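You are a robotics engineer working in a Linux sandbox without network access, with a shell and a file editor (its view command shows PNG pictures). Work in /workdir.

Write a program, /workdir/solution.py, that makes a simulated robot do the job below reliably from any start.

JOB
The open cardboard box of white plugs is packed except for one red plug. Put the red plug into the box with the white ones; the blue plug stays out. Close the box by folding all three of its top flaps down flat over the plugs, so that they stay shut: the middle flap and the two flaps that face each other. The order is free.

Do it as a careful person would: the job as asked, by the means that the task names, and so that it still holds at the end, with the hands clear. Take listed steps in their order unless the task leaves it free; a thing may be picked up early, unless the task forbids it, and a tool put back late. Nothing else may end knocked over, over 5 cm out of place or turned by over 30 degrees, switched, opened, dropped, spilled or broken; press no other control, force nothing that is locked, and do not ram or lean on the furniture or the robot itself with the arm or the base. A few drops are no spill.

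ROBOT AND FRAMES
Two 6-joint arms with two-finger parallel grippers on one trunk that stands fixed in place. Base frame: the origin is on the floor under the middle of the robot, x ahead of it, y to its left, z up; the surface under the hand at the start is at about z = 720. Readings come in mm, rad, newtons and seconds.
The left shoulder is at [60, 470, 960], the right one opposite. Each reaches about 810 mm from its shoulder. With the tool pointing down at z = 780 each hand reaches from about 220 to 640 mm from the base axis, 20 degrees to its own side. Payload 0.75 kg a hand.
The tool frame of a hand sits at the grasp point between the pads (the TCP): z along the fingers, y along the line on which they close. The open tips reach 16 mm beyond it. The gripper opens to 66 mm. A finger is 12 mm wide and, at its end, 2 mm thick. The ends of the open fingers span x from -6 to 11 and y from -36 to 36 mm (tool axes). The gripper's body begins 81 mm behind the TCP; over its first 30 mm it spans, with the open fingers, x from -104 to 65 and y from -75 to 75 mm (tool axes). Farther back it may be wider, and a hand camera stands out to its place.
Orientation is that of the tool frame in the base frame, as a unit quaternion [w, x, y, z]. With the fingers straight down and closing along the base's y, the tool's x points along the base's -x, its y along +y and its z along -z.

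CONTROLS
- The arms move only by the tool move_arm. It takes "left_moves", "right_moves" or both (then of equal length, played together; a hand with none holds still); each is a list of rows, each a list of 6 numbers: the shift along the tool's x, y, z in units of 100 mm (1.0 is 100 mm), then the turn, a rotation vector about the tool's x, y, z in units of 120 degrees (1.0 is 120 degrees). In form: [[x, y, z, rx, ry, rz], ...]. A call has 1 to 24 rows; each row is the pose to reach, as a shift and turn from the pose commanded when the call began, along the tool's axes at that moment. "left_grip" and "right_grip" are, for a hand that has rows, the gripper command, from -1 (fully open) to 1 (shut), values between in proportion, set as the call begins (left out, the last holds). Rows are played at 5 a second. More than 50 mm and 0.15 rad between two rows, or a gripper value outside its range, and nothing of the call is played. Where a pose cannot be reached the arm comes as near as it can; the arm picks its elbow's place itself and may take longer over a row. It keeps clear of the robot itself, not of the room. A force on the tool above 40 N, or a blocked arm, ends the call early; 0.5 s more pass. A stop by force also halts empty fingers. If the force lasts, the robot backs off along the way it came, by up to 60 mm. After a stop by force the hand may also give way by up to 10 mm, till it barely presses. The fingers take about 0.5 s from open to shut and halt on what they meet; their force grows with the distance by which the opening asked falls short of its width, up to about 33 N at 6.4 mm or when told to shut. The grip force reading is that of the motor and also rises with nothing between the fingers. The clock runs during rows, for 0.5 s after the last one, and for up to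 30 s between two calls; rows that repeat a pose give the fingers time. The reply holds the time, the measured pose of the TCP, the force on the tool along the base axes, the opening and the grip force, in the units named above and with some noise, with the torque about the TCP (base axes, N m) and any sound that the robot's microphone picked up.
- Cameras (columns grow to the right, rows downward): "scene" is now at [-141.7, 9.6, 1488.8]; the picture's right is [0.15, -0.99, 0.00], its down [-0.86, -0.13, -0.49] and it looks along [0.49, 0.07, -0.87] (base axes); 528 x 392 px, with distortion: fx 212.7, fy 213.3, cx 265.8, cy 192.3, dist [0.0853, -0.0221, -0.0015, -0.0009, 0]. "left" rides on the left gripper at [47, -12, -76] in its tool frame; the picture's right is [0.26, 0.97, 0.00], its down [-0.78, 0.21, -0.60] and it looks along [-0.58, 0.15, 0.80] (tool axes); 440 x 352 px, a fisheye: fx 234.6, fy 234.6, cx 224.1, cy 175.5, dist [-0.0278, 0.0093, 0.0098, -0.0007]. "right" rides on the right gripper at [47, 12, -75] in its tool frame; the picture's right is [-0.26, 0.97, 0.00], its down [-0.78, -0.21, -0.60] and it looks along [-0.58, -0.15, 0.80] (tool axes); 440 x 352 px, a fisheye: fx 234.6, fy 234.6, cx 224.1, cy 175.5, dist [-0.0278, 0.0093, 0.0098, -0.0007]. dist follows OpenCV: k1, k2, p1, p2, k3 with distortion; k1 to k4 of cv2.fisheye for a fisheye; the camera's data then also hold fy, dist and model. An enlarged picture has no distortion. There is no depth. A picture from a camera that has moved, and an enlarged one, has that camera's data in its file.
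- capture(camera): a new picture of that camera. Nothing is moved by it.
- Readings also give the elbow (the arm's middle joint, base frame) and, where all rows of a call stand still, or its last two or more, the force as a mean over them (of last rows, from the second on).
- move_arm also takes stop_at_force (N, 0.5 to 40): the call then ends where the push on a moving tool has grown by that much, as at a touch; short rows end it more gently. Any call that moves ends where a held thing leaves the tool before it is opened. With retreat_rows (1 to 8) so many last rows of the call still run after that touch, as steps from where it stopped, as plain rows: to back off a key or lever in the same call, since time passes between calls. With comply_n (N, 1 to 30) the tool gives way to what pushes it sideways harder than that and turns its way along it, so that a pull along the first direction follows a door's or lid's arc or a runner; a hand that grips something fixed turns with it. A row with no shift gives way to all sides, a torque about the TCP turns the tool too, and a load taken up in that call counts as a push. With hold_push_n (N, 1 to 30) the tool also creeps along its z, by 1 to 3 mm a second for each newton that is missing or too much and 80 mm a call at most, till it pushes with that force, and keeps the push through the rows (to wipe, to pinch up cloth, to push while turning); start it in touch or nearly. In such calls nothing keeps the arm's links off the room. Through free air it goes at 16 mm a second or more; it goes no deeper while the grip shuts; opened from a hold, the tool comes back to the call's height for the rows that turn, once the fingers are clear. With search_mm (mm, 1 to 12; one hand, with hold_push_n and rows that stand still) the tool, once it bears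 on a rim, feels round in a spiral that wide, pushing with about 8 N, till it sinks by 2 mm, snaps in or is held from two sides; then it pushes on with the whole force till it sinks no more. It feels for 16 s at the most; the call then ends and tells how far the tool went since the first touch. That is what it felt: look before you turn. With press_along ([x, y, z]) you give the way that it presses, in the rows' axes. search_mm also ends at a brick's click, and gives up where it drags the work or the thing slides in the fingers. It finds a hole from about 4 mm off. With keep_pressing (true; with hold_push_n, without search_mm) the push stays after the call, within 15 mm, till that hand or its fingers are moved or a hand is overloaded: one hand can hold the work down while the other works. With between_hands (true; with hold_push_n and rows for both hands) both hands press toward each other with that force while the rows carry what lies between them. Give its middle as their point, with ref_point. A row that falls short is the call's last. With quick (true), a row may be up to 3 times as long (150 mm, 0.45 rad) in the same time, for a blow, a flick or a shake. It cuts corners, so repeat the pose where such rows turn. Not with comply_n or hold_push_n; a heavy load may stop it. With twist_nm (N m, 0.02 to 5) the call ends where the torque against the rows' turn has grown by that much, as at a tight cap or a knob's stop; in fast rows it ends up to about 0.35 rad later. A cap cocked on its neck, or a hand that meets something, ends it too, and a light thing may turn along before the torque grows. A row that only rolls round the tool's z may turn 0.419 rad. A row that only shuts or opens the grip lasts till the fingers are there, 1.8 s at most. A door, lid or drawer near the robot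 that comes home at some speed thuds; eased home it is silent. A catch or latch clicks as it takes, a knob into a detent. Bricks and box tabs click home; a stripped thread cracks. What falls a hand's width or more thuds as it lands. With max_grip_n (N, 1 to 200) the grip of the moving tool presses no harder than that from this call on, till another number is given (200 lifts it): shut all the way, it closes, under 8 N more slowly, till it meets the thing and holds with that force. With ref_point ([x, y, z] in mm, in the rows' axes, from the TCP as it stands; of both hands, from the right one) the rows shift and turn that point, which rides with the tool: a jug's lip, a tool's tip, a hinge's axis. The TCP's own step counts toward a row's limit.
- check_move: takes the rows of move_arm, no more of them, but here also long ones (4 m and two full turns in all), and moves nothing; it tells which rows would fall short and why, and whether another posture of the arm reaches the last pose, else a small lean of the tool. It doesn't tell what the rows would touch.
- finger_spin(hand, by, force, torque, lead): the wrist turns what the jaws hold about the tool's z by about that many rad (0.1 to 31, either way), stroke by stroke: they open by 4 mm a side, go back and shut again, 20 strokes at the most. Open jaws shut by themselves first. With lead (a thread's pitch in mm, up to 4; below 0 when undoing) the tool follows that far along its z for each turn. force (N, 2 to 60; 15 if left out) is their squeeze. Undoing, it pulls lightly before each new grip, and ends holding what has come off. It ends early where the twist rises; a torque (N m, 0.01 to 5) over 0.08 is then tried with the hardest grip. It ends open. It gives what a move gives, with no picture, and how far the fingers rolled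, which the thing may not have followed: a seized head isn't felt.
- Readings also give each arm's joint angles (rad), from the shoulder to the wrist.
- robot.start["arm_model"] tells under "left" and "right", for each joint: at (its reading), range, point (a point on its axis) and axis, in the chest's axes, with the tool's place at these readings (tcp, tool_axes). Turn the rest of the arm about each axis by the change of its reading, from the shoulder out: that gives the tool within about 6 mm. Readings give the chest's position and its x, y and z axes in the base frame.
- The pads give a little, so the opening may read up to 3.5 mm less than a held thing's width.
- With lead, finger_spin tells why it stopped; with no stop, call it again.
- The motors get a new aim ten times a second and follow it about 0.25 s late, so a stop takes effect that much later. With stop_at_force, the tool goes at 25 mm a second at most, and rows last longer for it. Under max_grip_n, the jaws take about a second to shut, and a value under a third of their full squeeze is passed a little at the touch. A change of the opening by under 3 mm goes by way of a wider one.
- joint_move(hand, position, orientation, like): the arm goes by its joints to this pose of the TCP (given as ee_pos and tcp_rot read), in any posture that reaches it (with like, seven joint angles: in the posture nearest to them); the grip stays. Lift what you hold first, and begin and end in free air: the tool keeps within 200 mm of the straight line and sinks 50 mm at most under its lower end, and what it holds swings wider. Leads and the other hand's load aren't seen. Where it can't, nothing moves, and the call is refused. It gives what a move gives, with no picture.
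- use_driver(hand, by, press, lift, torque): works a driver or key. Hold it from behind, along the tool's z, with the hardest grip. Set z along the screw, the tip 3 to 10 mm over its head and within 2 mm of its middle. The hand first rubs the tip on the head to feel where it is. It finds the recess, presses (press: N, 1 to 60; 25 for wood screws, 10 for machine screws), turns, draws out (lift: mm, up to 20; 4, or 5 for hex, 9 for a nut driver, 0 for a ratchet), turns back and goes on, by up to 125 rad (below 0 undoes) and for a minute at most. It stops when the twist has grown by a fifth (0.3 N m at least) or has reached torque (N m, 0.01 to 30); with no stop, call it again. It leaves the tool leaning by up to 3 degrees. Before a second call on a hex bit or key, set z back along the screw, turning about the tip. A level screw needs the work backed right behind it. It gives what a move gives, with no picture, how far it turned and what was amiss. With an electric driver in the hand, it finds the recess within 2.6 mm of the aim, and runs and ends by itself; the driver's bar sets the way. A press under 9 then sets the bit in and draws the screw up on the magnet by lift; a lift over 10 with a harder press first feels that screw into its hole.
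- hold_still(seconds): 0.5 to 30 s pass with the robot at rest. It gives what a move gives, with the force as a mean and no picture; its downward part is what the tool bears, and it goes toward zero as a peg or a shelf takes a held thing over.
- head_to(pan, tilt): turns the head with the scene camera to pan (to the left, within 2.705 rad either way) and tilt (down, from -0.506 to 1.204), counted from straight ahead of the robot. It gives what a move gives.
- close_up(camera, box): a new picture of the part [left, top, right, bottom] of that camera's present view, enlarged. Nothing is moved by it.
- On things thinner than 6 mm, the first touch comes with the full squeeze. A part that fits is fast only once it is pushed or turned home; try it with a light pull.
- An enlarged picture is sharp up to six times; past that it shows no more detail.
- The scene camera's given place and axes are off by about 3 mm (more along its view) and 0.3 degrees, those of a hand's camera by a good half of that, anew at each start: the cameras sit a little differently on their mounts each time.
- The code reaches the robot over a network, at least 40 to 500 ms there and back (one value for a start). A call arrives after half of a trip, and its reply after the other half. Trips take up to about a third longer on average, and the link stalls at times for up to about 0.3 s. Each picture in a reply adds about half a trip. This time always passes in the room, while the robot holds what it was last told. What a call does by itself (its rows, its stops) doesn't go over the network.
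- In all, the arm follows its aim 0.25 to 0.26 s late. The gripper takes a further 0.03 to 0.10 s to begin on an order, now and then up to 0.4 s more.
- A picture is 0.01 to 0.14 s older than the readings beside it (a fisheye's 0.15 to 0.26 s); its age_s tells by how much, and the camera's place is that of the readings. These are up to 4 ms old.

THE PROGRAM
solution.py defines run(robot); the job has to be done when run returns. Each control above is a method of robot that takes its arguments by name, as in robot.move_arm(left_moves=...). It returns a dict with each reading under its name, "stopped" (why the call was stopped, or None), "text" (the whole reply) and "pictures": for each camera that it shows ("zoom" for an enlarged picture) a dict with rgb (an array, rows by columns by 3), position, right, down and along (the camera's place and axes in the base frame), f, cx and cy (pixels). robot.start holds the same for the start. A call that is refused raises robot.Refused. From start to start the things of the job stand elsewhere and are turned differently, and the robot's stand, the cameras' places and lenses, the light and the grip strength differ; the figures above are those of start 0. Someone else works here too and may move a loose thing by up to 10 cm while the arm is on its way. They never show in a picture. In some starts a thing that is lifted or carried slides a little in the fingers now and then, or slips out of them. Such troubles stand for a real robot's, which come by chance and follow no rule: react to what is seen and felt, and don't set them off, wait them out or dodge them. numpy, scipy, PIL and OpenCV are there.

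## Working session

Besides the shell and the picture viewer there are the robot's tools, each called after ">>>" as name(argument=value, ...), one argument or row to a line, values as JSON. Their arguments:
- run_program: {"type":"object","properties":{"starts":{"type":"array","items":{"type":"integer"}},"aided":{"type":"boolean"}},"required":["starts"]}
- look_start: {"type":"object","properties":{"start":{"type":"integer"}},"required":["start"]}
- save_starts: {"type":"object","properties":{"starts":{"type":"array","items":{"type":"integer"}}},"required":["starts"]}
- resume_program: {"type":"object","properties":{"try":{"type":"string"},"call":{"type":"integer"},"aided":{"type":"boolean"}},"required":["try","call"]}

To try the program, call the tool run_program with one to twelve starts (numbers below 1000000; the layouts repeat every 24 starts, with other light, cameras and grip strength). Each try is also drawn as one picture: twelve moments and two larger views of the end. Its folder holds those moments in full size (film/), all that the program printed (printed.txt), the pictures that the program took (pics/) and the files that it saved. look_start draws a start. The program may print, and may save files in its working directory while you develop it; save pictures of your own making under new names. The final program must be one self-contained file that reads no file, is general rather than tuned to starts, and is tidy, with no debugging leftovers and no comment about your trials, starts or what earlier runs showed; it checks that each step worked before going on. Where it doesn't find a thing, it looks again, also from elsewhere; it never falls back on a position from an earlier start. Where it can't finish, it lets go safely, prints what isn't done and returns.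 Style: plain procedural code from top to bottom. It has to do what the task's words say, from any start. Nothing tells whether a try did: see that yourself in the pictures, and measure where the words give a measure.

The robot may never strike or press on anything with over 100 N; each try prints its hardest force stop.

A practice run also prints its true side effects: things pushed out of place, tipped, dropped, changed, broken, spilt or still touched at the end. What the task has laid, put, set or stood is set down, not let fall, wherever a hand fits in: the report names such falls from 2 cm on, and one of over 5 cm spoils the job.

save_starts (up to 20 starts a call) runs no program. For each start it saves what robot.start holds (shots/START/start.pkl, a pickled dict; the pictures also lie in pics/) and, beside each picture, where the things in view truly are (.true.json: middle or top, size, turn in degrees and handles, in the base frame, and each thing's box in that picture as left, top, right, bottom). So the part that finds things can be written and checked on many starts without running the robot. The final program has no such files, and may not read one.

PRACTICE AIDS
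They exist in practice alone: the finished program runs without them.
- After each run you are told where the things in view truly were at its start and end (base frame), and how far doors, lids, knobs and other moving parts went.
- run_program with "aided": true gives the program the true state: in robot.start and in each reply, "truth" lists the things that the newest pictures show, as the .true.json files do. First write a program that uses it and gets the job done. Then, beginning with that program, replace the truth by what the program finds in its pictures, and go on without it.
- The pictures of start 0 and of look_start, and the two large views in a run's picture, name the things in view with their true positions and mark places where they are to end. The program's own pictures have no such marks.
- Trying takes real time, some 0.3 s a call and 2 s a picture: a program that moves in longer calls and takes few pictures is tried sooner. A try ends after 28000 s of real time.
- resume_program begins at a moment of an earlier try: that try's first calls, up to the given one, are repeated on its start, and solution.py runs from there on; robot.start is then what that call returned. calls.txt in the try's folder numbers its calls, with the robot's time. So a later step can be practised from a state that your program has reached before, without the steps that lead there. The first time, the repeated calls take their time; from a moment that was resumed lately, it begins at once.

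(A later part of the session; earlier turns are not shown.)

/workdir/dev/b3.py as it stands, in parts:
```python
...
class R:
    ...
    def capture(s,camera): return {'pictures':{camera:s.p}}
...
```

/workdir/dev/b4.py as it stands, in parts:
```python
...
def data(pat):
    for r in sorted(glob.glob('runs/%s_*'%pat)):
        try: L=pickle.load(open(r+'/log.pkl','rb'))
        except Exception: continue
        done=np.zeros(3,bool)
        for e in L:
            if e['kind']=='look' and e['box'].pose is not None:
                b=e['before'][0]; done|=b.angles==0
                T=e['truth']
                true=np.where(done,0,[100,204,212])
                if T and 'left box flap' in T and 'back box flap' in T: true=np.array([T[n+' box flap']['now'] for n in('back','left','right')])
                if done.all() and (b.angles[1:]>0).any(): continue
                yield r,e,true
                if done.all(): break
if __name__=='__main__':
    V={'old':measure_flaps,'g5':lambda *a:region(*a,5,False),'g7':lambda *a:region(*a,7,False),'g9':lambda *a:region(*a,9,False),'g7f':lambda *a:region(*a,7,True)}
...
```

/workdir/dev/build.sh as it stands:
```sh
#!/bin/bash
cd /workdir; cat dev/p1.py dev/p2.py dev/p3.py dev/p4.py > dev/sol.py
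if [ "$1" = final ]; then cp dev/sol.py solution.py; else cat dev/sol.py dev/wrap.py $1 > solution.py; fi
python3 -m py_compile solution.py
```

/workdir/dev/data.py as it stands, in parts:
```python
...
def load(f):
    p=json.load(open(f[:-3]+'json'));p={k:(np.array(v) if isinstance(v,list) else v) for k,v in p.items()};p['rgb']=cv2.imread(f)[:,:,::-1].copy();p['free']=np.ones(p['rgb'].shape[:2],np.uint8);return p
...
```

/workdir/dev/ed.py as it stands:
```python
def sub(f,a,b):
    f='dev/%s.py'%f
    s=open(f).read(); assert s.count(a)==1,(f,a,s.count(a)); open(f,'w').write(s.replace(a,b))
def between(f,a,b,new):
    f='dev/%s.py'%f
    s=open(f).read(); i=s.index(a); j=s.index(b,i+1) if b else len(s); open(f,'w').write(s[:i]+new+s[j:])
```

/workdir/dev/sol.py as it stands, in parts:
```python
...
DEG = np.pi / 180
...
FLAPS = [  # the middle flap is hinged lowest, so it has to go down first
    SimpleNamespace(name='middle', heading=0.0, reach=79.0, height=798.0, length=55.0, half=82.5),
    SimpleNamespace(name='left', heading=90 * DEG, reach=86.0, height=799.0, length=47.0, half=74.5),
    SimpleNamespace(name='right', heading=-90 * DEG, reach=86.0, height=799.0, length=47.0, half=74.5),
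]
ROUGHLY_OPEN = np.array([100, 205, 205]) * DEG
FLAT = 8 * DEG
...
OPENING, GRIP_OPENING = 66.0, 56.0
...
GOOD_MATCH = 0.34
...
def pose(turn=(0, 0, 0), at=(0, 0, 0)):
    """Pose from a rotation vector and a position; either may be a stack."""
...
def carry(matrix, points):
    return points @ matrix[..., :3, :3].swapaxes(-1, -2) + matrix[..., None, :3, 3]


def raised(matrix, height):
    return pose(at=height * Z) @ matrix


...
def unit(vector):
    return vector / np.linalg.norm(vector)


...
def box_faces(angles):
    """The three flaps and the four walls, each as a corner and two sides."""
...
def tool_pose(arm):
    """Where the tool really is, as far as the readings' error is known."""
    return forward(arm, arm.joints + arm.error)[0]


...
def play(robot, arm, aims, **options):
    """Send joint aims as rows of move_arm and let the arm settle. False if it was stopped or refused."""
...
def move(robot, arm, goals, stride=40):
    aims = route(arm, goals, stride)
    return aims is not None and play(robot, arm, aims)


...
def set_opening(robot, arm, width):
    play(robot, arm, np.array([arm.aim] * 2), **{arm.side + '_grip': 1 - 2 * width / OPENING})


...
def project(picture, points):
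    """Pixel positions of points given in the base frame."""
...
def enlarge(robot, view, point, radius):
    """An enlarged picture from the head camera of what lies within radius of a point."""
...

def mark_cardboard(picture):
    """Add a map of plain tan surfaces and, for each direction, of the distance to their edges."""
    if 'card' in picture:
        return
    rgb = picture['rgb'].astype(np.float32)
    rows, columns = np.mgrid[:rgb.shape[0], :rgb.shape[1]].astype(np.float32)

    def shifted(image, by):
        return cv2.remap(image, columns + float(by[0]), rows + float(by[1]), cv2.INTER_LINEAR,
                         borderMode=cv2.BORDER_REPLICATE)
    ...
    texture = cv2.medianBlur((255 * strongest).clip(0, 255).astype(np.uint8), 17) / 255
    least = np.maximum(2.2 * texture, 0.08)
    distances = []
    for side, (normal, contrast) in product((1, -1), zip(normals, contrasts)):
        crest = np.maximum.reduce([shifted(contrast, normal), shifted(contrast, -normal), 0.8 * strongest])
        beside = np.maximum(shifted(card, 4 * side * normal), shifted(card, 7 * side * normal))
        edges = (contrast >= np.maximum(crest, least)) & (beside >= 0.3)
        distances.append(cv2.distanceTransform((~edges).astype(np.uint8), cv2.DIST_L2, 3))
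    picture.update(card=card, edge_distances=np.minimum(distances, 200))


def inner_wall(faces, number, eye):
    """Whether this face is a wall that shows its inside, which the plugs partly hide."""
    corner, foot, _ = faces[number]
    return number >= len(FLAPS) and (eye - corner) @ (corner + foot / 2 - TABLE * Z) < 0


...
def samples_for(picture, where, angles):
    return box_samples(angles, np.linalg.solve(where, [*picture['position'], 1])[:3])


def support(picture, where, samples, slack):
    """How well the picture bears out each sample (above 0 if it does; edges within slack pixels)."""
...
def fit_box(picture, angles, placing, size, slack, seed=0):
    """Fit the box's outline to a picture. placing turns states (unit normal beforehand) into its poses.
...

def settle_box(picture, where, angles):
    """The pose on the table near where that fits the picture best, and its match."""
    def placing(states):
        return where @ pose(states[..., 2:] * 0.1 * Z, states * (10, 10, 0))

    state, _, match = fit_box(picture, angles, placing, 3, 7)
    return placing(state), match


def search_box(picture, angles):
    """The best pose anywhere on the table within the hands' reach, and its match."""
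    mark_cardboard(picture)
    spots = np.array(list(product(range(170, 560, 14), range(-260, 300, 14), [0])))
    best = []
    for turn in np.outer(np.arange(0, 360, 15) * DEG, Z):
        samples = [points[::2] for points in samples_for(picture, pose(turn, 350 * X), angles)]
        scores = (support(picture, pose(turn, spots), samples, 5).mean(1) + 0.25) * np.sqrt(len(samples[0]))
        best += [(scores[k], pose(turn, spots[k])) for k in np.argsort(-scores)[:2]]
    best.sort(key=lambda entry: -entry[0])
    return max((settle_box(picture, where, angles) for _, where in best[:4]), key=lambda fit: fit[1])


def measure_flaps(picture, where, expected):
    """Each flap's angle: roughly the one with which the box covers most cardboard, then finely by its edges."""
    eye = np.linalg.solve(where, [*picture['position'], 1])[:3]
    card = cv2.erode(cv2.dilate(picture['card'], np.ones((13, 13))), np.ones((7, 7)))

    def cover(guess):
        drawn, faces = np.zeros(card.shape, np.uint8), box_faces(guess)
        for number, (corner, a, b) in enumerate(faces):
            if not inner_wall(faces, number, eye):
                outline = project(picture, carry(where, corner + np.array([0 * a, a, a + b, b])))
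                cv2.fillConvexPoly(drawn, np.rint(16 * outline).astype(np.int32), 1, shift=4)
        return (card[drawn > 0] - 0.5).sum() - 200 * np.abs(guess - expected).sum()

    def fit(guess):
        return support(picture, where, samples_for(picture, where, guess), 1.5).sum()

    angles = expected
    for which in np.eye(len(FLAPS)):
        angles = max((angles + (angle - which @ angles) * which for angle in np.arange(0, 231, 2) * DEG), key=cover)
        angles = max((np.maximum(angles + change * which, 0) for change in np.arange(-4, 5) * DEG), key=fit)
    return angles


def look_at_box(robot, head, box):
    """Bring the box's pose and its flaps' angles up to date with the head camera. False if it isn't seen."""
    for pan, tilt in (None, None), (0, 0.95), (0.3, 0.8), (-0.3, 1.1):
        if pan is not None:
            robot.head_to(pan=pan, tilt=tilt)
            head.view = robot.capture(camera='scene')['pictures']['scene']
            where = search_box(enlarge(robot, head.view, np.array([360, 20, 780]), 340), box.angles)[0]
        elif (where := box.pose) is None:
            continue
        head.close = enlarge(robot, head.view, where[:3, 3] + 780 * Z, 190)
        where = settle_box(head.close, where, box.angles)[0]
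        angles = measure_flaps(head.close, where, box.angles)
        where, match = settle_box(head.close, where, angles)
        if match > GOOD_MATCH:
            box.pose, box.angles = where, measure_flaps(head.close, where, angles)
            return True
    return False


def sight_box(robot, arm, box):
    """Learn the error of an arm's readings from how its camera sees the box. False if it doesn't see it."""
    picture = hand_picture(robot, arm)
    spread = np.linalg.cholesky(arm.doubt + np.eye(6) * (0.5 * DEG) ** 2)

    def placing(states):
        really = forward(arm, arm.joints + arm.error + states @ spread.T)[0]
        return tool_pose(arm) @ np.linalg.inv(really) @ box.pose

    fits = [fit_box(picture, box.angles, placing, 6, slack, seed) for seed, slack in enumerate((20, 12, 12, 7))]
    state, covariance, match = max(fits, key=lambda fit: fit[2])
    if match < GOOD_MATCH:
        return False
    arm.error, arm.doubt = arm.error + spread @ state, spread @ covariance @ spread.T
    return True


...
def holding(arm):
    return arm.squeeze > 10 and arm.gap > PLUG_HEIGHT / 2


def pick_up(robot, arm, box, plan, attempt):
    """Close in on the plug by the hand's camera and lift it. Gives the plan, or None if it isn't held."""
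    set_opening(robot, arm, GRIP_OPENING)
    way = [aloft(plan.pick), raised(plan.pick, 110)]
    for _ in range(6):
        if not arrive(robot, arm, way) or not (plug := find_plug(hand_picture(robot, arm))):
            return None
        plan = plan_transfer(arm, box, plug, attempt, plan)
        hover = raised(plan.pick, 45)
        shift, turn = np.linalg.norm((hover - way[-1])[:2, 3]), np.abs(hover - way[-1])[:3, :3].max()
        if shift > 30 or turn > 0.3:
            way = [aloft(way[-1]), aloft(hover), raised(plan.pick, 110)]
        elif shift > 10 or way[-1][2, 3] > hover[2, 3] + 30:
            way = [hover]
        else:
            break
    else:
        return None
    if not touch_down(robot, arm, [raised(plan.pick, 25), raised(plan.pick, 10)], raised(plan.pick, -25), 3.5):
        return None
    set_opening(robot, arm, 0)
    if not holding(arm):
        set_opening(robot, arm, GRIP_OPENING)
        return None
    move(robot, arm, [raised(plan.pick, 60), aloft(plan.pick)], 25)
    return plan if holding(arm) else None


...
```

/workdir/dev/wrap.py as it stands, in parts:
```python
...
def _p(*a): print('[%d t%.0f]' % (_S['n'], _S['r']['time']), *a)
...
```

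```bash
cd /workdir && for s in 20002 6007 2026 20007 20001; do echo == $s; grep LOOK runs/015_start$s/trace.txt | sed 's/ red .*//'; done; echo; sed -n 1,48p runs/015_start2026/trace.txt | cut -c1-250
```

```text
== 20002
[6 t6] LOOK True match 0.63 [332.3  53.8] -1.9 [107. 201. 205.] TRUE box [334.0, 54.0] -1 flaps [100.0, 204.3, 212.3]
[40 t68] LOOK True match 0.63 [332.5  54.1] -1.9 [107. 202. 205.] TRUE box [334.0, 54.0] -2 flaps [100.0, 204.4, 212.3]
[51 t98] LOOK True match 0.48 [332.   54.1] -1.7 [ 10. 202. 205.] TRUE box [334.0, 54.0] -2 flaps [27.2, 204.4, 212.4]
[69 t137] LOOK True match 0.53 [332.5  53.3] -2.1 [  1. 202. 205.] TRUE box [334.0, 53.0] -2 flaps [-0.0, 204.6, 212.5]
[82 t167] LOOK True match 0.52 [332.4  49. ] -2.3 [  2.  82. 210.] TRUE box [334.0, 52.0] -2 flaps [-0.0, 84.8, 212.5]
[86 t178] LOOK True match 0.55 [332.2  49.1] -2.3 [  2.  82. 210.] TRUE box [334.0, 52.0] -2 flaps [-0.0, 84.8, 212.5]
[104 t211] LOOK True match 0.46 [332.5  48.8] -2.3 [  1.  10. 210.] TRUE box [335.0, 51.0] -2 flaps [-0.0, -0.0, 212.6]
[121 t243] LOOK True match 0.46 [332.6  47.8] -2.4 [  1.  12. 211.] TRUE box [335.0, 51.0] -2 flaps [-0.0, -0.0, 212.7]
[137 t276] LOOK True match 0.47 [333.   46.9] -2.5 [  1.  11. 211.] TRUE box [335.0, 50.0] -2 flaps [-0.0, -0.0, 212.7]
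== 6007
[6 t5] LOOK True match 0.61 [283.2  89.2] -0.6 [102. 203. 212.] TRUE box [283.0, 87.0] -1 flaps [100.0, 204.3, 212.3]
[41 t62] LOOK True match 0.61 [283.3  89.6] -0.5 [102. 203. 212.] TRUE box [283.0, 87.0] -1 flaps [100.0, 204.4, 212.4]
[52 t88] LOOK True match 0.48 [282.9  89.6] -0.5 [ 12. 203. 212.] TRUE box [283.0, 87.0] -1 flaps [64.5, 204.4, 212.4]
[71 t125] LOOK True match 0.58 [283.2  89.1] -0.6 [  0. 203. 212.] TRUE box [283.0, 87.0] -1 flaps [-0.0, 204.6, 212.5]
[85 t152] LOOK True match 0.53 [283.   89.1] -0.6 [  0.   0. 212.] TRUE box [283.0, 87.0] -1 flaps [-0.0, -0.0, 212.5]
[99 t182] LOOK True match 0.45 [283.7  90. ] -0.4 [ 0.  0. 86.] TRUE box [283.0, 87.0] -1 flaps [-0.0, -0.0, 89.0]
[118 t215] LOOK True match 0.49 [283.4  90.5] -0.5 [0. 1. 1.] TRUE box [283.0, 88.0] -1 flaps [-0.0, -0.0, -0.0]
== 2026
[6 t6] LOOK True match 0.74 [335.1  51.6] -1.5 [102. 203. 213.] TRUE box [334.0, 54.0] -2 flaps [100.0, 204.3, 212.3]
[28 t44] LOOK True match 0.75 [334.8  51.5] -1.5 [102. 203. 213.] TRUE box [334.0, 54.0] -2 flaps [100.0, 204.3, 212.3]
[69 t112] LOOK True match 0.75 [334.8  51.5] -1.5 [102. 203. 213.] TRUE box [334.0, 54.0] -2 flaps [100.0, 204.4, 212.3]
[80 t139] LOOK True match 0.62 [335.4  51.5] -1.7 [  6. 203. 213.] TRUE box [334.0, 54.0] -2 flaps [32.8, 204.4, 212.4]
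[94 t169] LOOK True match 0.60 [336.   39.1] -2.7 [ 12.  70. 213.] TRUE box [334.0, 42.0] -2 flaps [32.7, 86.2, 212.4]
[98 t180] LOOK True match 0.61 [336.   39.2] -2.7 [  7.  69. 213.] TRUE box [334.0, 42.0] -2 flaps [32.7, 86.2, 212.4]
[102 t191] LOOK True match 0.61 [336.   39.2] -2.7 [  7.  69. 213.] TRUE box [334.0, 42.0] -2 flaps [32.7, 86.2, 212.4]
[122 t225] LOOK True match 0.60 [337.    0.7] -5.1 [ 13.  76. 213.] TRUE box [335.0, 3.0] -5 flaps [32.3, 86.1, 212.6]
[142 t265] LOOK True match 0.68 [337.1   1.8] -4.8 [  0.  74. 211.] TRUE box [336.0, 3.0] -5 flaps [-0.0, 86.4, 212.7]
[159 t296] LOOK True match 0.66 [337.    1.2] -4.8 [  0.   0. 212.] TRUE box [336.0, 3.0] -5 flaps [-0.0, -0.0, 212.8]
[172 t327] LOOK True match 0.65 [337.1   1.3] -4.8 [ 0.  0. 21.] TRUE box [336.0, 3.0] -5 flaps [-0.0, -0.0, 21.3]
[189 t360] LOOK True match 0.60 [337.5   1.6] -4.8 [0. 0. 0.] TRUE box [336.0, 4.0] -5 flaps [-0.0, -0.0, -0.0]
== 20007
[6 t5] LOOK True match 0.67 [329.9 -11.9] 20.2 [102. 204. 211.] TRUE box [330.0, -13.0] 20 flaps [100.0, 204.3, 212.3]
[46 t69] LOOK True match 0.66 [330.  -11.7] 20.2 [102. 205. 211.] TRUE box [330.0, -13.0] 20 flaps [100.0, 204.4, 212.3]
[57 t94] LOOK True match 0.49 [330.1 -11.8] 20.3 [ 15. 204. 211.] TRUE box [330.0, -13.0] 20 flaps [32.6, 204.4, 212.4]
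[78 t132] LOOK True match 0.62 [330.6 -12.8] 20.1 [  0. 204. 211.] TRUE box [331.0, -14.0] 20 flaps [-0.0, 204.6, 212.5]
[90 t160] LOOK True match 0.63 [331.7 -14.7] 19.7 [  0.  35. 211.] TRUE box [332.0, -16.0] 20 flaps [-0.0, 36.4, 212.6]
[106 t192] LOOK True match 0.61 [332.  -15.9] 20.0 [  0.   0. 212.] TRUE box [332.0, -17.0] 20 flaps [-0.0, -0.0, 212.6]
[117 t219] LOOK True match 0.64 [332.  -16.1] 19.8 [ 0.  0. 32.] TRUE box [332.0, -17.0] 20 flaps [-0.0, -0.0, 32.8]
[135 t252] LOOK True match 0.63 [331.8 -15.5] 19.9 [0. 0. 0.] TRUE box [332.0, -16.0] 20 flaps [-0.0, -0.0, -0.0]
== 20001
[6 t6] LOOK True match 0.58 [328.1  64.3] -16.6 [104. 202. 208.] TRUE box [326.0, 63.0] -17 flaps [100.0, 204.3, 212.3]
[45 t79] LOOK True match 0.58 [328.1  64.4] -16.5 [104. 202. 209.] TRUE box [326.0, 63.0] -17 flaps [100.0, 204.4, 212.4]
[56 t111] LOOK True match 0.53 [327.7  64.6] -16.6 [ 21. 202. 208.] TRUE box [326.0, 63.0] -17 flaps [20.9, 204.5, 212.4]
[74 t150] LOOK True match 0.57 [328.1  65. ] -16.5 [  0. 202. 209.] TRUE box [326.0, 64.0] -16 flaps [-0.0, 204.6, 212.5]
[85 t180] LOOK True match 0.51 [328.   64.1] -16.7 [  0.  24. 209.] TRUE box [326.0, 63.0] -16 flaps [-0.0, 24.1, 212.6]
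[101 t215] LOOK True match 0.52 [327.9  63.6] -16.5 [  0.   0. 209.] TRUE box [326.0, 62.0] -16 flaps [-0.0, -0.0, 212.6]
[113 t248] LOOK True match 0.50 [328.7  65.4] -15.9 [ 0.  0. 32.] TRUE box [327.0, 64.0] -16 flaps [-0.0, -0.0, 27.6]
[131 t287] LOOK True match 0.51 [328.9  66.2] -15.9 [0. 0. 0.] TRUE box [327.0, 65.0] -16 flaps [-0.0, -0.0, -0.0]

[1 t2]    move left True to [ 330.  315. 1040.] miss [0.2 1.8 2.4] [-0.5 -0.  -0.1] F [12.3, -7.4, 5.5] gap 66.0 
[2 t5]    move right True to [ 330. -315. 1040.] miss [-0.2 -1.6  1.8] [ 0.5 -0.   0.1] F [13.1, 8.7, 5.8] gap 66.0 
[6 t6] LOOK True match 0.74 [335.1  51.6] -1.5 [102. 203. 213.] TRUE box [334.0, 54.0] -2 flaps [100.0, 204.3, 212.3] red [460.0, -130.0, 727.0] y-90.0 t90
[6 t6] INBOX False
[7 t6] PLUG [ 466.1 -133.   727.5] 0 h 15.0 match 0.83  [460.0, -130.0, 727.0] y-90.0 t90
[8 t15]    move right True to [292.5 -38.  915. ] miss [ 0.1  0.5 -6.8] [-0.5  0.4 -0.1] F [2.9, 2.2, 6.4] gap 66.0 
[9 t15] SIGHT right True [51. 51. 51. 51.] err [-1.6  0.2  0.   2.3  1.2  2. ] tip moved [ 5.7 -4.8 -0.8] total [ 5.7 -4.8 -0.8]
[10 t19]    grip 56 gap 55.9 squeeze 0.0  [460.0, -130.0, 727.0] y-90.0 t90
[11 t22]    move right True to [ 464.4 -133.   850.1] miss [ 2.1 -0.5  1.1] [ 0.3  0.  -0.5] F [2.5, 4.3, 5.6] gap 55.9 
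[12 t22] PLUG [ 462.2 -137.4  727.5] 1 h 15.0 match 0.90  [460.0, -130.0, 727.0] y-90.0 t90
[13 t24]    move right True to [ 460.5 -137.4  785.1] miss [-0.9  0.6  0.4] [-0.3  0.2  0.4] F [3.9, 3.9, 5.0] gap 55.9 
[14 t24] PLUG [ 464.2 -137.1  727.5] 0 h 15.0 match 0.86  [460.0, -130.0, 727.0] y-90.0 t90
[15 t27]    move right True to [ 462.5 -137.1  750.1] miss [ 0.4  0.5 -0.3] [-0.1  0.1 -0.2] F [-11.7, -11.4, 6.7] gap 55.9 TRUE box [334.0, 54.0] -2 flaps [100.0, 204.3, 212.3] red [460.0, -130.0, 727.0] y-90.0 t90
[16 t28]       step z 748.0 lag 10.0 [ 463.6 -135.9] F [-7.6, -6.6, 5.8]  [460.0, -130.0, 727.0] y-90.0 t90
[17 t29]       step z 744.6 lag 9.5 [ 463.4 -136.5] F [-7.2, -7.6, 5.7]  [460.0, -130.0, 727.0] y-90.0 t90
[18 t30]       step z 741.7 lag 9.5 [ 463.8 -136.1] F [-8.2, -8.7, 7.1]  [460.0, -130.0, 727.0] y-90.0 t90
[19 t32]       step z 738.2 lag 8.8 [ 463.  -136.7] F [-11.6, -10.9, 6.2]  [460.0, -130.0, 727.0] y-90.0 t90
[20 t33]       step z 735.5 lag 9.0 [ 463.2 -136.4] F [-11.9, -9.3, 9.2]  [460.0, -130.0, 727.0] y-90.0 t90
[21 t34]       step z 735.8 lag 12.2 [ 464.3 -135.2] F [-4.5, -2.0, 9.6]  [460.0, -130.0, 727.0] y-90.0 t90
[22 t35]       step z 735.8 lag 15.1 [ 464.3 -135.2] F [-6.5, -2.3, 12.1]  [460.0, -130.0, 727.0] y-90.0 t90
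[23 t36]       step z 735.8 lag 12.2 [ 464.3 -135.2] F [-6.2, -3.5, 11.2]  [460.0, -130.0, 727.0] y-90.0 t90
   !! 24 move_arm stopped in row 1 (right hand): the force on the tool passed its limit at 40 N (the readings are from after the stop); the commanded pose is now the measured one []
[24 t38]    grip 0 gap 27.0 squeeze 20.7  [461.0, -132.0, 728.0] y-90.0 t90
[25 t40]    move right True to [ 462.5 -137.1  915. ] miss [-1.9  1.6 -1.8] [-0.2  0.6  0.6] F [-0.5, -1.8, -8.9] gap 30.1 
[26 t43]    move right True to [ 330. -315. 1040.] miss [-4.6 -2.2  4.2] [ 0.9 -0.8 -0.1] F [11.6, 8.5, 3.2] gap 30.1 
[27 t44]    grip 66 gap 66.0 squeeze 0.1  [460.0, -134.0, 727.0] y-88.0 t90
[28 t44] LOOK True match 0.75 [334.8  51.5] -1.5 [102. 203. 213.] TRUE box [334.0, 54.0] -2 flaps [100.0, 204.3, 212.3] red [460.0, -134.0, 727.0] y-88.0 t90
[28 t44] INBOX False
[29 t44] PLUG [ 466.5 -135.4  727.5] 1 h 15.0 match 0.81  [460.0, -134.0, 727.0] y-88.0 t90
[30 t51]    move right True to [282.7 -76.5 915. ] miss [ 7.2 -0.3 -9.6] [-1.4 -0.1 -0. ] F [2.9, 1.7, 6.2] gap 66.0 
[31 t51] SIGHT right True [61. 61. 61. 61.] err [-0.2  0.1  1.   2.1 -1.5  2.4] tip moved [ 2.6 -2.7 -4.4] total [ 2.6 -2.7 -4.4]
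[32 t55]    grip 56 gap 55.9 squeeze 0.0  [460.0, -134.0, 727.0] y-88.0 t90
[33 t59]    move right True to [ 464.8 -135.5  850.1] miss [ 0.3  1.2 -0.4] [0.2 0.1 0.1] F [3.7, 2.9, 5.7] gap 55.9 
[34 t59] PLUG [ 459.  -124.8  727.5] 3 h 15.0 match 0.90  [460.0, -134.0, 727.0] y-88.0 t90
[35 t61]    move right True to [ 458.7 -124.8  785.2] miss [-0.7  1.6  0.3] [0.4 0.2 0.3] F [-14.5, -13.7, 4.2] gap 55.9 
[36 t61] PLUG [ 458.3 -125.9  727.5] 3 h 15.0 match 0.83  [460.0, -134.0, 727.0] y-88.0 t90
[37 t64]    move right True to [ 458.  -125.9  750.2] miss [ 1.2 -1.9  2.6] [-0.2 -0.3 -0.7] F [-4.7, -4.4, 6.1] gap 55.9 TRUE box [334.0, 54.0] -2 flaps [100.0, 204.3, 212.3] red [460.0, -134.0, 727.0] y-88.0 t90
[38 t65]       step z 750.0 lag 9.0 [ 460.2 -126.5] F [-7.6, -7.2, 5.5]  [460.0, -134.0, 727.0] y-88.0 t90
[39 t66]       step z 746.4 lag 8.3 [ 459.7 -126.8] F [-7.9, -7.8, 5.2]  [460.0, -134.0, 727.0] y-88.0 t90
[40 t68]       step z 742.8 lag 7.6 [ 458.5 -126.4] F [-10.9, -11.6, 5.5]  [460.0, -134.0, 727.0] y-88.0 t90
[41 t69]       step z 739.5 lag 7.2 [ 457.3 -125.5] F [-13.1, -12.5, 6.0]  [460.0, -134.0, 727.0] y-88.0 t90
[42 t70]       step z 737.1 lag 7.7 [ 457.9 -125.2] F [-11.1, -9.9, 5.4]  [460.0, -134.0, 727.0] y-88.0 t90
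[43 t71]       step z 734.5 lag 8.1 [ 457.5 -125.6] F [-12.3, -12.4, 6.9]  [460.0, -134.0, 727.0] y-88.0 t90
[44 t72]       step z 734.2 lag 10.7 [ 458.5 -125.1] F [-14.5, -15.0, 10.3]  [460.0, -134.0, 727.0] y-88.0 t90
[45 t74]       step z 734.2 lag 7.7 [ 458.5 -124.5] F [-12.0, -11.2, 5.4]  [460.0, -134.0, 727.0] y-88.0 t90
[46 t75]    grip 0 gap 27.3 squeeze 20.6  [462.0, -129.0, 728.0] y-88.0 t91
[47 t78]    move right True to [ 458.  -125.9  915. ] miss [-0.8 -3.2 -0.7] [-0.1  0.8 -0.4] F [-1.2, -1.9, -10.4] gap 27.3 
[48 t80]    move right True to [284.   23.9 915. ] miss [ 3.4  1.  -8.5] [-1.1 -1.1  0.2] F [-8.4, -23.4, -3.2] gap 27.1 
```

```bash
cd /workdir && python3 - <<'E'
import sys,pickle,glob
sys.path.insert(0,'dev')
from sol import *
np.set_printoptions(precision=2,suppress=True,linewidth=250)
L=pickle.load(open('runs/015_start2026/log.pkl','rb'))
for e in L:
    if e['kind']=='play' and e['n'] in (15,20,21,22,23,24,25,44,45,46):
        a=e['arm'];print(e['n'],'q',a.joints,'aim-q',(e['aims'][-1]-a.joints)*1000,'F',e['F'],'M',e['M'],a.gap,tool_pose(a)[:3,3])
print()
for r in sorted(glob.glob('runs/01[345]_*')):
    L=[e for e in pickle.load(open(r+'/log.pkl','rb')) if e['kind']=='play']
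    for p,e in zip(L,L[1:]):
        if e['before'].gap>50 and e['arm'].gap<35: print(r[5:],'q',e['arm'].joints[[2,4]],p['F'],e['F'],(tool_pose(e['arm'])-tool_pose(e['before']))[:3,3],'maxF %.0f'%max(np.linalg.norm(x['F']) for x in L))
E
```

```text
15 q [ 0.79  0.77  1.48 -0.32  0.69  0.92] aim-q [-3.5  17.85 -1.69 -5.96 -9.27  2.97] F [-11.7, -11.4, 6.7] M [-0.29, 0.29, -0.13] 55.9 [ 462.87 -136.61  749.76]
20 q [ 0.79  0.8   1.48 -0.33  0.67  0.94] aim-q [-3.21 20.47 -5.48 -5.46 -5.76 -0.07] F [-11.9, -9.3, 9.2] M [-0.47, 0.34, -0.28] 56.1 [ 463.24 -136.39  735.46]
21 q [ 0.79  0.8   1.48 -0.33  0.66  0.93] aim-q [-3.26 26.76 -6.17 -5.36 -3.32  5.11] F [-4.5, -2.0, 9.6] M [-0.5, 0.38, -0.27] 56.4 [ 464.32 -135.22  735.75]
22 q [ 0.79  0.8   1.48 -0.33  0.66  0.94] aim-q [-3.3  33.05 -6.87 -7.25 -8.87  4.3 ] F [-6.5, -2.3, 12.1] M [-0.7, 0.45, -0.36] 56.7 [ 464.32 -135.22  735.75]
23 q [ 0.79  0.8   1.48 -0.33  0.66  0.94] aim-q [-3.26 26.76 -6.17 -5.36 -3.32  2.11] F [-6.2, -3.5, 11.2] M [-0.37, 0.2, -0.2] 56.9 [ 464.32 -135.22  735.75]
24 q [ 0.78  0.8   1.48 -0.33  0.67  0.94] aim-q [  3.74  26.76  -6.17  -1.36 -13.32   0.11] F [-6.1, -4.3, 0.4] M [0.23, -0.24, 0.13] 27.0 [ 465.95 -139.99  735.56]
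25 q [ 0.79  0.5   1.35 -0.23  1.08  0.79] aim-q [  0.43 -27.19  -0.97  -1.47  -3.61   5.85] F [-0.5, -1.8, -8.9] M [0.23, -0.31, 0.08] 30.1 [ 460.62 -135.46  913.18]
44 q [ 0.76  0.84  1.37 -0.2   0.81  0.76] aim-q [-0.24 23.18 -5.03 -3.53 -8.25 15.62] F [-14.5, -15.0, 10.3] M [-0.1, 0.14, 0.11] 55.2 [ 458.45 -125.15  734.22]
45 q [ 0.76  0.84  1.37 -0.2   0.81  0.76] aim-q [-1.11 15.87 -1.88 -6.45 -3.07 17.25] F [-12.0, -11.2, 5.4] M [0.08, -0.13, 0.06] 55.6 [ 458.53 -124.51  734.16]
46 q [ 0.76  0.84  1.37 -0.2   0.8   0.77] aim-q [-3.11 15.87 -1.88 -5.45  1.93  9.25] F [-7.7, -7.2, 4.1] M [0.28, -0.07, 0.02] 27.3 [ 458.57 -123.04  734.3 ]

013_start10011 q [1.61 0.58] [-0.4, 1.1, 8.5] [-4.7, -3.6, 6.9] [ 0.62 -0.37  0.23] maxF 25
013_start1009 q [1.61 0.59] [-8.0, -6.7, 11.0] [-6.4, -6.6, 9.2] [ 1.91 -2.39  0.17] maxF 19
013_start12468 q [1.54 0.53] [-5.1, -4.4, 8.0] [0.7, 0.4, 5.5] [-0.53  1.09  0.04] maxF 28
013_start2026 q [1.43 0.72] [-10.4, -9.6, 5.3] [-5.2, -7.5, 4.4] [ 1.58 -0.19  0.82] maxF 26
013_start3013 q [1.51 0.64] [1.0, 3.2, 6.4] [-2.7, -3.4, 5.4] [ 0.16 -0.69 -0.41] maxF 28
013_start4441 q [1.64 0.57] [-11.9, -7.2, 12.8] [-10.1, -9.4, 9.2] [ 2.74 -2.85 -0.04] maxF 23
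013_start5150 q [1.66 0.56] [-8.4, -7.8, 9.1] [-5.2, -3.5, 8.2] [-0.64  2.45  0.5 ] maxF 23
013_start6007 q [1.66 0.6 ] [-0.6, -0.5, 8.8] [1.3, 4.1, 8.6] [ 0.81 -0.05  0.  ] maxF 22
013_start7777 q [1.66 0.54] [-5.1, -6.3, 5.6] [-1.7, -2.1, 3.2] [1.07 1.65 0.4 ] maxF 20
013_start8123 q [1.79 0.51] [-6.9, -6.0, 4.9] [-8.9, -8.7, 4.3] [ 0.15 -0.45 -0.24] maxF 26
013_start9034 q [1.39 0.78] [-10.3, -9.0, 6.1] [-13.6, -13.9, 6.2] [ 0.77  1.01 -0.52] maxF 28
014_start11235 q [1.71 0.46] [-11.1, -10.3, 7.9] [-9.4, -10.3, 6.6] [ 1.01 -0.23 -0.33] maxF 22
014_start20000 q [1.75 0.45] [-3.3, -4.0, 7.6] [1.5, -0.1, 3.9] [-0.55  3.75  0.24] maxF 27
014_start20001 q [1.5  0.61] [-8.7, -7.8, 8.6] [-7.9, -9.4, 8.1] [ 1.25 -1.81  0.09] maxF 26
014_start20002 q [1.51 0.64] [-13.6, -9.5, 10.3] [-7.6, -7.8, 8.4] [ 2.09 -1.62  0.5 ] maxF 26
014_start20003 q [1.83 0.46] [-7.7, -9.0, 5.5] [-5.7, -5.3, 5.3] [1.13 1.19 1.19] maxF 23
014_start20004 q [1.55 0.52] [-6.8, -4.4, 7.7] [-7.9, -6.4, 5.0] [0.2  0.69 0.38] maxF 29
014_start20005 q [1.52 0.62] [-9.0, -6.7, 7.4] [-3.8, -1.3, 6.4] [ 0.86 -0.46  0.06] maxF 30
014_start20006 q [1.63 0.58] [-3.2, -2.2, 7.8] [0.5, 0.5, 4.4] [ 1.42 -0.16  0.53] maxF 23
014_start20007 q [1.69 0.63] [-9.1, -6.0, 4.6] [-2.4, -3.3, 2.6] [ 1.64 -0.38  0.29] maxF 23
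014_start20008 q [1.55 0.49] [-8.9, -6.1, 8.1] [-8.6, -5.9, 5.3] [ 0.31  0.49 -0.78] maxF 26
014_start20009 q [1.49 0.65] [-13.3, -13.3, 9.5] [-7.1, -8.0, 7.0] [ 0.36 -0.77 -0.89] maxF 30
014_start20010 q [1.46 0.59] [-8.2, -4.2, 10.5] [-10.3, -6.3, 7.5] [0.54 0.68 0.41] maxF 20
015_start20001 q [1.51 0.59] [-14.0, -11.5, 9.3] [-4.4, -5.8, 8.0] [ 3.04 -2.07 -0.06] maxF 26
015_start20002 q [1.51 0.63] [-12.5, -11.4, 7.9] [-5.5, -2.5, 9.4] [ 1.28 -1.29  0.27] maxF 30
015_start20007 q [1.7  0.62] [-11.4, -7.9, 9.3] [-4.0, -2.8, 6.5] [-0.23  1.14 -0.79] maxF 20
015_start2026 q [1.48 0.67] [-6.2, -3.5, 11.2] [-6.1, -4.3, 0.4] [ 1.63 -4.77 -0.19] maxF 30
015_start2026 q [1.37 0.8 ] [-12.0, -11.2, 5.4] [-7.7, -7.2, 4.1] [0.05 1.47 0.14] maxF 30
015_start6007 q [1.67 0.57] [-6.7, -4.3, 8.1] [-4.6, -6.0, 4.3] [ 1.13  0.63 -0.17] maxF 22
```

```bash
cd /workdir && cat > dev/b6.py <<'E'
import sys,pickle,glob
sys.path.insert(0,'dev')
from sol import *
from multiprocessing import Pool
np.set_printoptions(precision=1,suppress=True,linewidth=250)
def one(r):
    L=[e for e in pickle.load(open(r+'/log.pkl','rb')) if e['kind']=='look' and e['box'].pose is not None]
    if not L: return ''
    out='%-16s'%r[5:]
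    for e,ang in (L[0],np.array([100,204.3,212.3])*DEG),(L[-1],np.zeros(3)):
        pic=dict(e['pic']);where=e['box'].pose;los=unit(pic['position']-where[:3,3]-780*Z)
        def placing(s): return pose(at=s[...,3:]*15*los)@where@pose(s[...,2:3]*.1*Z,s[...,:3]*(10,10,0))
        s,_,m=fit_box(pic,ang,placing,4,7)
        out+=' | %.2f -> %.2f  shift %5.1f'%(settle_box(pic,where,ang)[1],m,s[3]*15)
    return out
with Pool(2) as P: print('\n'.join(P.map(one,sorted(glob.glob('runs/01[34]_*')))))
E
OMP_NUM_THREADS=1 python3 dev/b6.py
```

```text
013_start10011   | 0.71 -> 0.71  shift  -0.7 | 0.61 -> 0.61  shift   1.2
013_start1009    | 0.54 -> 0.73  shift   9.6 | 0.51 -> 0.62  shift   8.3

013_start12468   | 0.55 -> 0.70  shift  11.2 | 0.53 -> 0.65  shift  10.3
013_start2026    | 0.72 -> 0.72  shift  -0.5 | 0.63 -> 0.63  shift  -0.2
013_start3013    | 0.69 -> 0.71  shift   2.1 | 0.61 -> 0.62  shift   4.9
013_start4441    | 0.73 -> 0.73  shift   0.8 | 0.63 -> 0.64  shift   0.3
013_start5150    | 0.71 -> 0.71  shift   0.2 | 0.62 -> 0.62  shift  -1.0
013_start6007    | 0.57 -> 0.59  shift   2.5 | 0.48 -> 0.50  shift   4.3
013_start7777    | 0.72 -> 0.74  shift   2.2 | 0.62 -> 0.62  shift   0.8
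013_start8123    | 0.59 -> 0.60  shift   1.3 | 0.52 -> 0.52  shift   3.0
013_start9034    | 0.59 -> 0.73  shift   7.7 | 0.55 -> 0.67  shift   7.6
014_start11235   | 0.55 -> 0.67  shift   8.4 | 0.49 -> 0.60  shift  10.6
014_start20000   | 0.63 -> 0.70  shift   5.7 | 0.57 -> 0.63  shift   7.1
014_start20001   | 0.51 -> 0.63  shift   6.6 | 0.51 -> 0.58  shift  10.5
014_start20002   | 0.50 -> 0.72  shift  14.4 | 0.44 -> 0.64  shift  15.1
014_start20003   | 0.57 -> 0.58  shift   1.8 | 0.50 -> 0.51  shift   2.9
014_start20004   | 0.71 -> 0.72  shift  -1.3 | 0.67 -> 0.68  shift  -2.7
014_start20005   | 0.57 -> 0.66  shift   6.1 | 0.51 -> 0.55  shift   9.7
014_start20006   | 0.57 -> 0.71  shift  11.0 | 0.49 -> 0.59  shift   9.5
014_start20007   | 0.65 -> 0.67  shift   3.2 | 0.63 -> 0.63  shift   0.3
014_start20008   | 0.50 -> 0.69  shift  16.1 | 0.52 -> 0.62  shift  14.0
014_start20009   | 0.61 -> 0.64  shift   3.1 | 0.54 -> 0.56  shift   6.5
014_start20010   | 0.63 -> 0.67  shift  -3.8 | 0.62 -> 0.67  shift  -6.2
```

```bash
cd /workdir && python3 - <<'E'
import sys; sys.path.insert(0,'dev')
from ed import *
between('p3','def settle_box','def search_box','''def settle_box(picture, where, angles):
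    """The pose on the table near where that fits a head picture best, and its match.

    The camera's given place is unsure along its view, so that is fitted too: the picture comes back corrected.
    """
    def on_table(states):
        return where @ pose(states[..., 2:3] * 0.1 * Z, states[..., :3] * (10, 10, 0))

    def nearer(states):
        return 8 * states[..., 3:] * picture['along']

    state, _, match = fit_box(picture, angles, lambda states: pose(at=-nearer(states)) @ on_table(states), 4, 7)
    return on_table(state), match, {**picture, 'position': picture['position'] + nearer(state)}


''')
between('p3','def measure_flaps','def sight_box','''def measure_flaps(picture, where, expected):
    """Each flap's angle: roughly the one at which a drawing of the box explains most of the picture, then finely."""
    eye = np.linalg.solve(where, [*picture['position'], 1])[:3]
    card = cv2.dilate(picture['card'], np.ones((5, 5)))
    edges = cv2.GaussianBlur((picture['edge_distances'].min(0) == 0).astype(np.float32), (0, 0), 0.7)

    def explained(guess):
        drawn, faces = np.zeros(card.shape, np.uint8), box_faces(guess)
        for number in sorted(range(len(faces)), key=lambda each: each < len(FLAPS)):
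            if not inner_wall(faces, number, eye):
                corner, a, b = faces[number]
                outline = project(picture, carry(where, corner + np.array([0 * a, a, a + b, b])))
                outline = np.rint(16 * outline).astype(np.int32)
                cv2.fillConvexPoly(drawn, outline, 1, shift=4)
                cv2.polylines(drawn, [outline], True, 2, thickness=4, shift=4)
        return (0.1 * (card[drawn == 1] - 0.7).sum() + (edges[drawn == 2] - 0.03).sum()
                - 20 * np.abs(guess - expected).sum())

    def fit(guess):
        return support(picture, where, samples_for(picture, where, guess), 1.5).sum()

    angles = expected
    for which in np.eye(len(FLAPS)):
        others = angles * (1 - which)
        angles = max((others + angle * which for angle in np.arange(0, 231, 2) * DEG), key=explained)
        angles = max((np.maximum(angles + change * which, 0) for change in np.arange(-4, 5) * DEG), key=fit)
    return angles


def look_at_box(robot, head, box):
    """Bring the box's pose and its flaps' angles up to date with the head camera. False if it isn't seen."""
    for pan, tilt in (None, None), (0, 0.95), (0.3, 0.8), (-0.3, 1.1):
        if pan is not None:
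            robot.head_to(pan=pan, tilt=tilt)
            head.view = robot.capture(camera='scene')['pictures']['scene']
            where = search_box(enlarge(robot, head.view, np.array([360, 20, 780]), 340), box.angles)[0]
        elif (where := box.pose) is None:
            continue
        picture, angles = enlarge(robot, head.view, where[:3, 3] + 780 * Z, 190), box.angles
        for _ in range(2):
            where, match, head.close = settle_box(picture, where, angles)
            angles = measure_flaps(head.close, where, box.angles)
        if match > GOOD_MATCH:
            box.pose, box.angles = where, angles
            return True
    return False


''')
sub('p3',"""    mark_cardboard(picture)
    samples = samples_for(picture, placing(np.zeros(size)), angles)""","""    mark_cardboard(picture)
    samples = samples_for(picture, placing(np.zeros(size)), angles)""")
sub('p2',"""    play(robot, arm, np.array([arm.aim] * 2), **{arm.side + '_grip': 1 - 2 * width / OPENING})
""","""    \"\"\"Work the fingers. A stop by force halts them too, so then the order is given again.\"\"\"
    for _ in range(3):
        if play(robot, arm, np.array([arm.aim] * 2), **{arm.side + '_grip': 1 - 2 * width / OPENING}):
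            break
""")
sub('p4',"""    set_opening(robot, arm, 0)
    if not holding(arm):""","""    move(robot, arm, [raised(tool_pose(arm), 2)])  # fingertips that bear on the table would jam as they close
    set_opening(robot, arm, 0)
    if not holding(arm):""")
E
dev/build.sh
cat > dev/b5.py <<'E'
import sys,pickle,glob,types,os
sys.path.insert(0,'dev')
from b4 import data
from sol import *
from multiprocessing import Pool
np.set_printoptions(precision=0,suppress=True,linewidth=250)
src=open('dev/sol.py').read();mods=[]
for v in eval(sys.argv[2]):
    s=src
    for a,b in v:
        assert a in s,a
        s=s.replace(a,b)
    m=types.ModuleType('m');exec(s,m.__dict__);mods.append(m)
def one(job):
    r,e,true=job
    a0=np.where(true<95,0,ROUGHLY_OPEN)
    f='/tmp/fit_%s_%d.pkl'%(r[5:],e['n'])
    if os.path.exists(f): where,pic=pickle.load(open(f,'rb'))
    else:
        pic=dict(e['pic']);where,_,pic=settle_box(pic,e['box'].pose,true*DEG)
        pic['edge_distances']=pic['edge_distances'].astype(np.float16);pickle.dump((where,pic),open(f,'wb'))
    return [m.measure_flaps(pic,where,a0)/DEG-true for m in mods]
if __name__=='__main__':
    J=list(data(sys.argv[1]))
    for r in sorted(glob.glob('runs/015_*')):
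        for e in pickle.load(open(r+'/log.pkl','rb')):
            if e['kind']=='look': J.append((r,e,np.array([e['truth'][n+' box flap']['now'] for n in('back','left','right')])))
    TT=np.array([j[2] for j in J]);N=[r[5:]+':%d'%e['n'] for r,e,_ in J]
    with Pool(2) as P: E=np.array(P.map(one,J))
    for k in range(E.shape[1]):
        e=E[:,k];print('variant',k,len(e))
        for j in range(3):
            o=''
            for m,name in((TT[:,j]<1,'shut'),(TT[:,j]>95,'open')):
                bad=np.nonzero(m&(np.abs(e[:,j])>7))[0]
                o+=' %s %s %d %s'%(name,np.percentile(e[m,j],[0,5,50,95,100]),len(bad),[N[i] for i in bad][:2])
            m=(TT[:,j]>1)&(TT[:,j]<95)
            print('  ',j,o,' '.join('%.0f>%.0f'%(t,t+d) for t,d in zip(TT[m,j],e[m,j])))
E
export OMP_NUM_THREADS=1; df -h /tmp | tail -1; time python3 dev/b5.py "01[34]" '[[],[("- 20 *","- 0 *")],[("0.1 * (card","0.03 * (card")]]'
```

```text
/dev/vda        252G  2.8G   79G   4% /
variant 0 155
   0  shut [0. 0. 0. 0. 0.] 0 [] open [1. 1. 2. 3. 3.] 0 [] 21>20 27>26 33>30 33>31 33>30 33>30 33>30 32>30 64>64
   1  shut [0. 0. 0. 0. 1.] 0 [] open [-2. -1. -0.  0.  1.] 0 [] 24>22 85>82 85>82 36>33 86>74 86>74 86>74 86>75 86>84
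   2  shut [0. 0. 0. 1. 1.] 0 [] open [-1. -0.  0.  1.  1.] 0 [] 28>27 33>32 21>20 89>87
variant 1 155
   0  shut [0. 0. 0. 0. 0.] 0 [] open [1. 1. 2. 3. 3.] 0 [] 21>20 27>26 33>30 33>31 33>30 33>30 33>30 32>30 64>224
   1  shut [0. 0. 0. 0. 1.] 0 [] open [-2. -1. -0.  0.  1.] 0 [] 24>22 85>82 85>82 36>33 86>74 86>74 86>74 86>75 86>84
   2  shut [0. 0. 0. 1. 1.] 0 [] open [-1. -0.  0.  1.  1.] 0 [] 28>27 33>32 21>20 89>87
variant 2 155
   0  shut [0. 0. 0. 0. 0.] 0 [] open [1. 1. 2. 3. 3.] 0 [] 21>20 27>26 33>30 33>31 33>30 33>30 33>30 32>30 64>64
   1  shut [0. 0. 0. 0. 1.] 0 [] open [-2. -1. -0.  0.  1.] 0 [] 24>22 85>82 85>82 36>33 86>74 86>74 86>74 86>75 86>84
   2  shut [0. 0. 0. 1. 1.] 0 [] open [-1. -0.  0.  1.  1.] 0 [] 28>27 33>32 21>20 89>87
real	1m57.706s
user	3m42.370s
sys	0m3.794s
```

```bash
cd /workdir && cat > dev/inj2.py <<'E'

# practice test: the program's belief of the box or plug is offset, as if they had been moved after it looked
_R = dict(rng=None, seen=set())
def _once(robot, key):
    if _R['rng'] is None: _R['rng'] = np.random.default_rng(int(abs(robot.start['left_ee_pos'][0]) * 10))
    if key in _R['seen']: return False
    _R['seen'].add(key); return True
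def _shift(matrix, what):
    g = _R['rng']; a, d = g.uniform(0, 6.28), g.uniform(25, 100)
    _p('INJECT', what, '%.0f mm at %.0f' % (d, a / DEG))
    return pose(at=(d * np.cos(a), d * np.sin(a), 0)) @ matrix
_survey, _pick = survey_box, pick_up
def survey_box(robot, arm, box, attempt):
    key = tuple(box.angles < FLAT)+('carried' in _R['seen'] and 'in',)
    first = _once(robot, key); early = _R['rng'].random() < .5 or 'carried' not in _R['seen']
    if first and early: box.pose = _shift(box.pose, 'box before survey')
    out = _survey(robot, arm, box, attempt)
    if first and not early: _R['late'] = True
    return out
_sight = sight_box
def sight_box(robot, arm, box):
    return _sight(robot, arm, box)
def pick_up(robot, arm, box, plan, attempt):
    if _once(robot, 'plug'): plan.pick = _shift(plan.pick, 'plug')
    out = _pick(robot, arm, box, plan, attempt)
    if out and _once(robot, 'carried'): box.pose = _shift(box.pose, 'box while carrying')
    return out
_fold = fold_flap
def fold_flap(robot, arms, box, number, attempt):
    global survey_box
    if attempt or not _once(robot, ('fold', number)): return _fold(robot, arms, box, number, attempt)
    true, box.pose = box.pose, _shift(box.pose, 'box for fold %d' % number)
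    keep, late = survey_box, _R['rng'].random() < .5
    def s(robot, arm, box, attempt):
        _p('INJECT', 'after' if late else 'before', 'survey')
        return _survey(robot, arm, SimpleNamespace(pose=true, angles=box.angles) if late else box, attempt)
    survey_box = s
    _fold(robot, arms, box, number, attempt)
    survey_box = keep
def survey_box(robot, arm, box, attempt):
    if _once(robot, 'first'): box.pose = _shift(box.pose, 'box before survey')
    return _survey(robot, arm, box, attempt)
E
dev/build.sh dev/inj2.py
```

```text
(no output)
```

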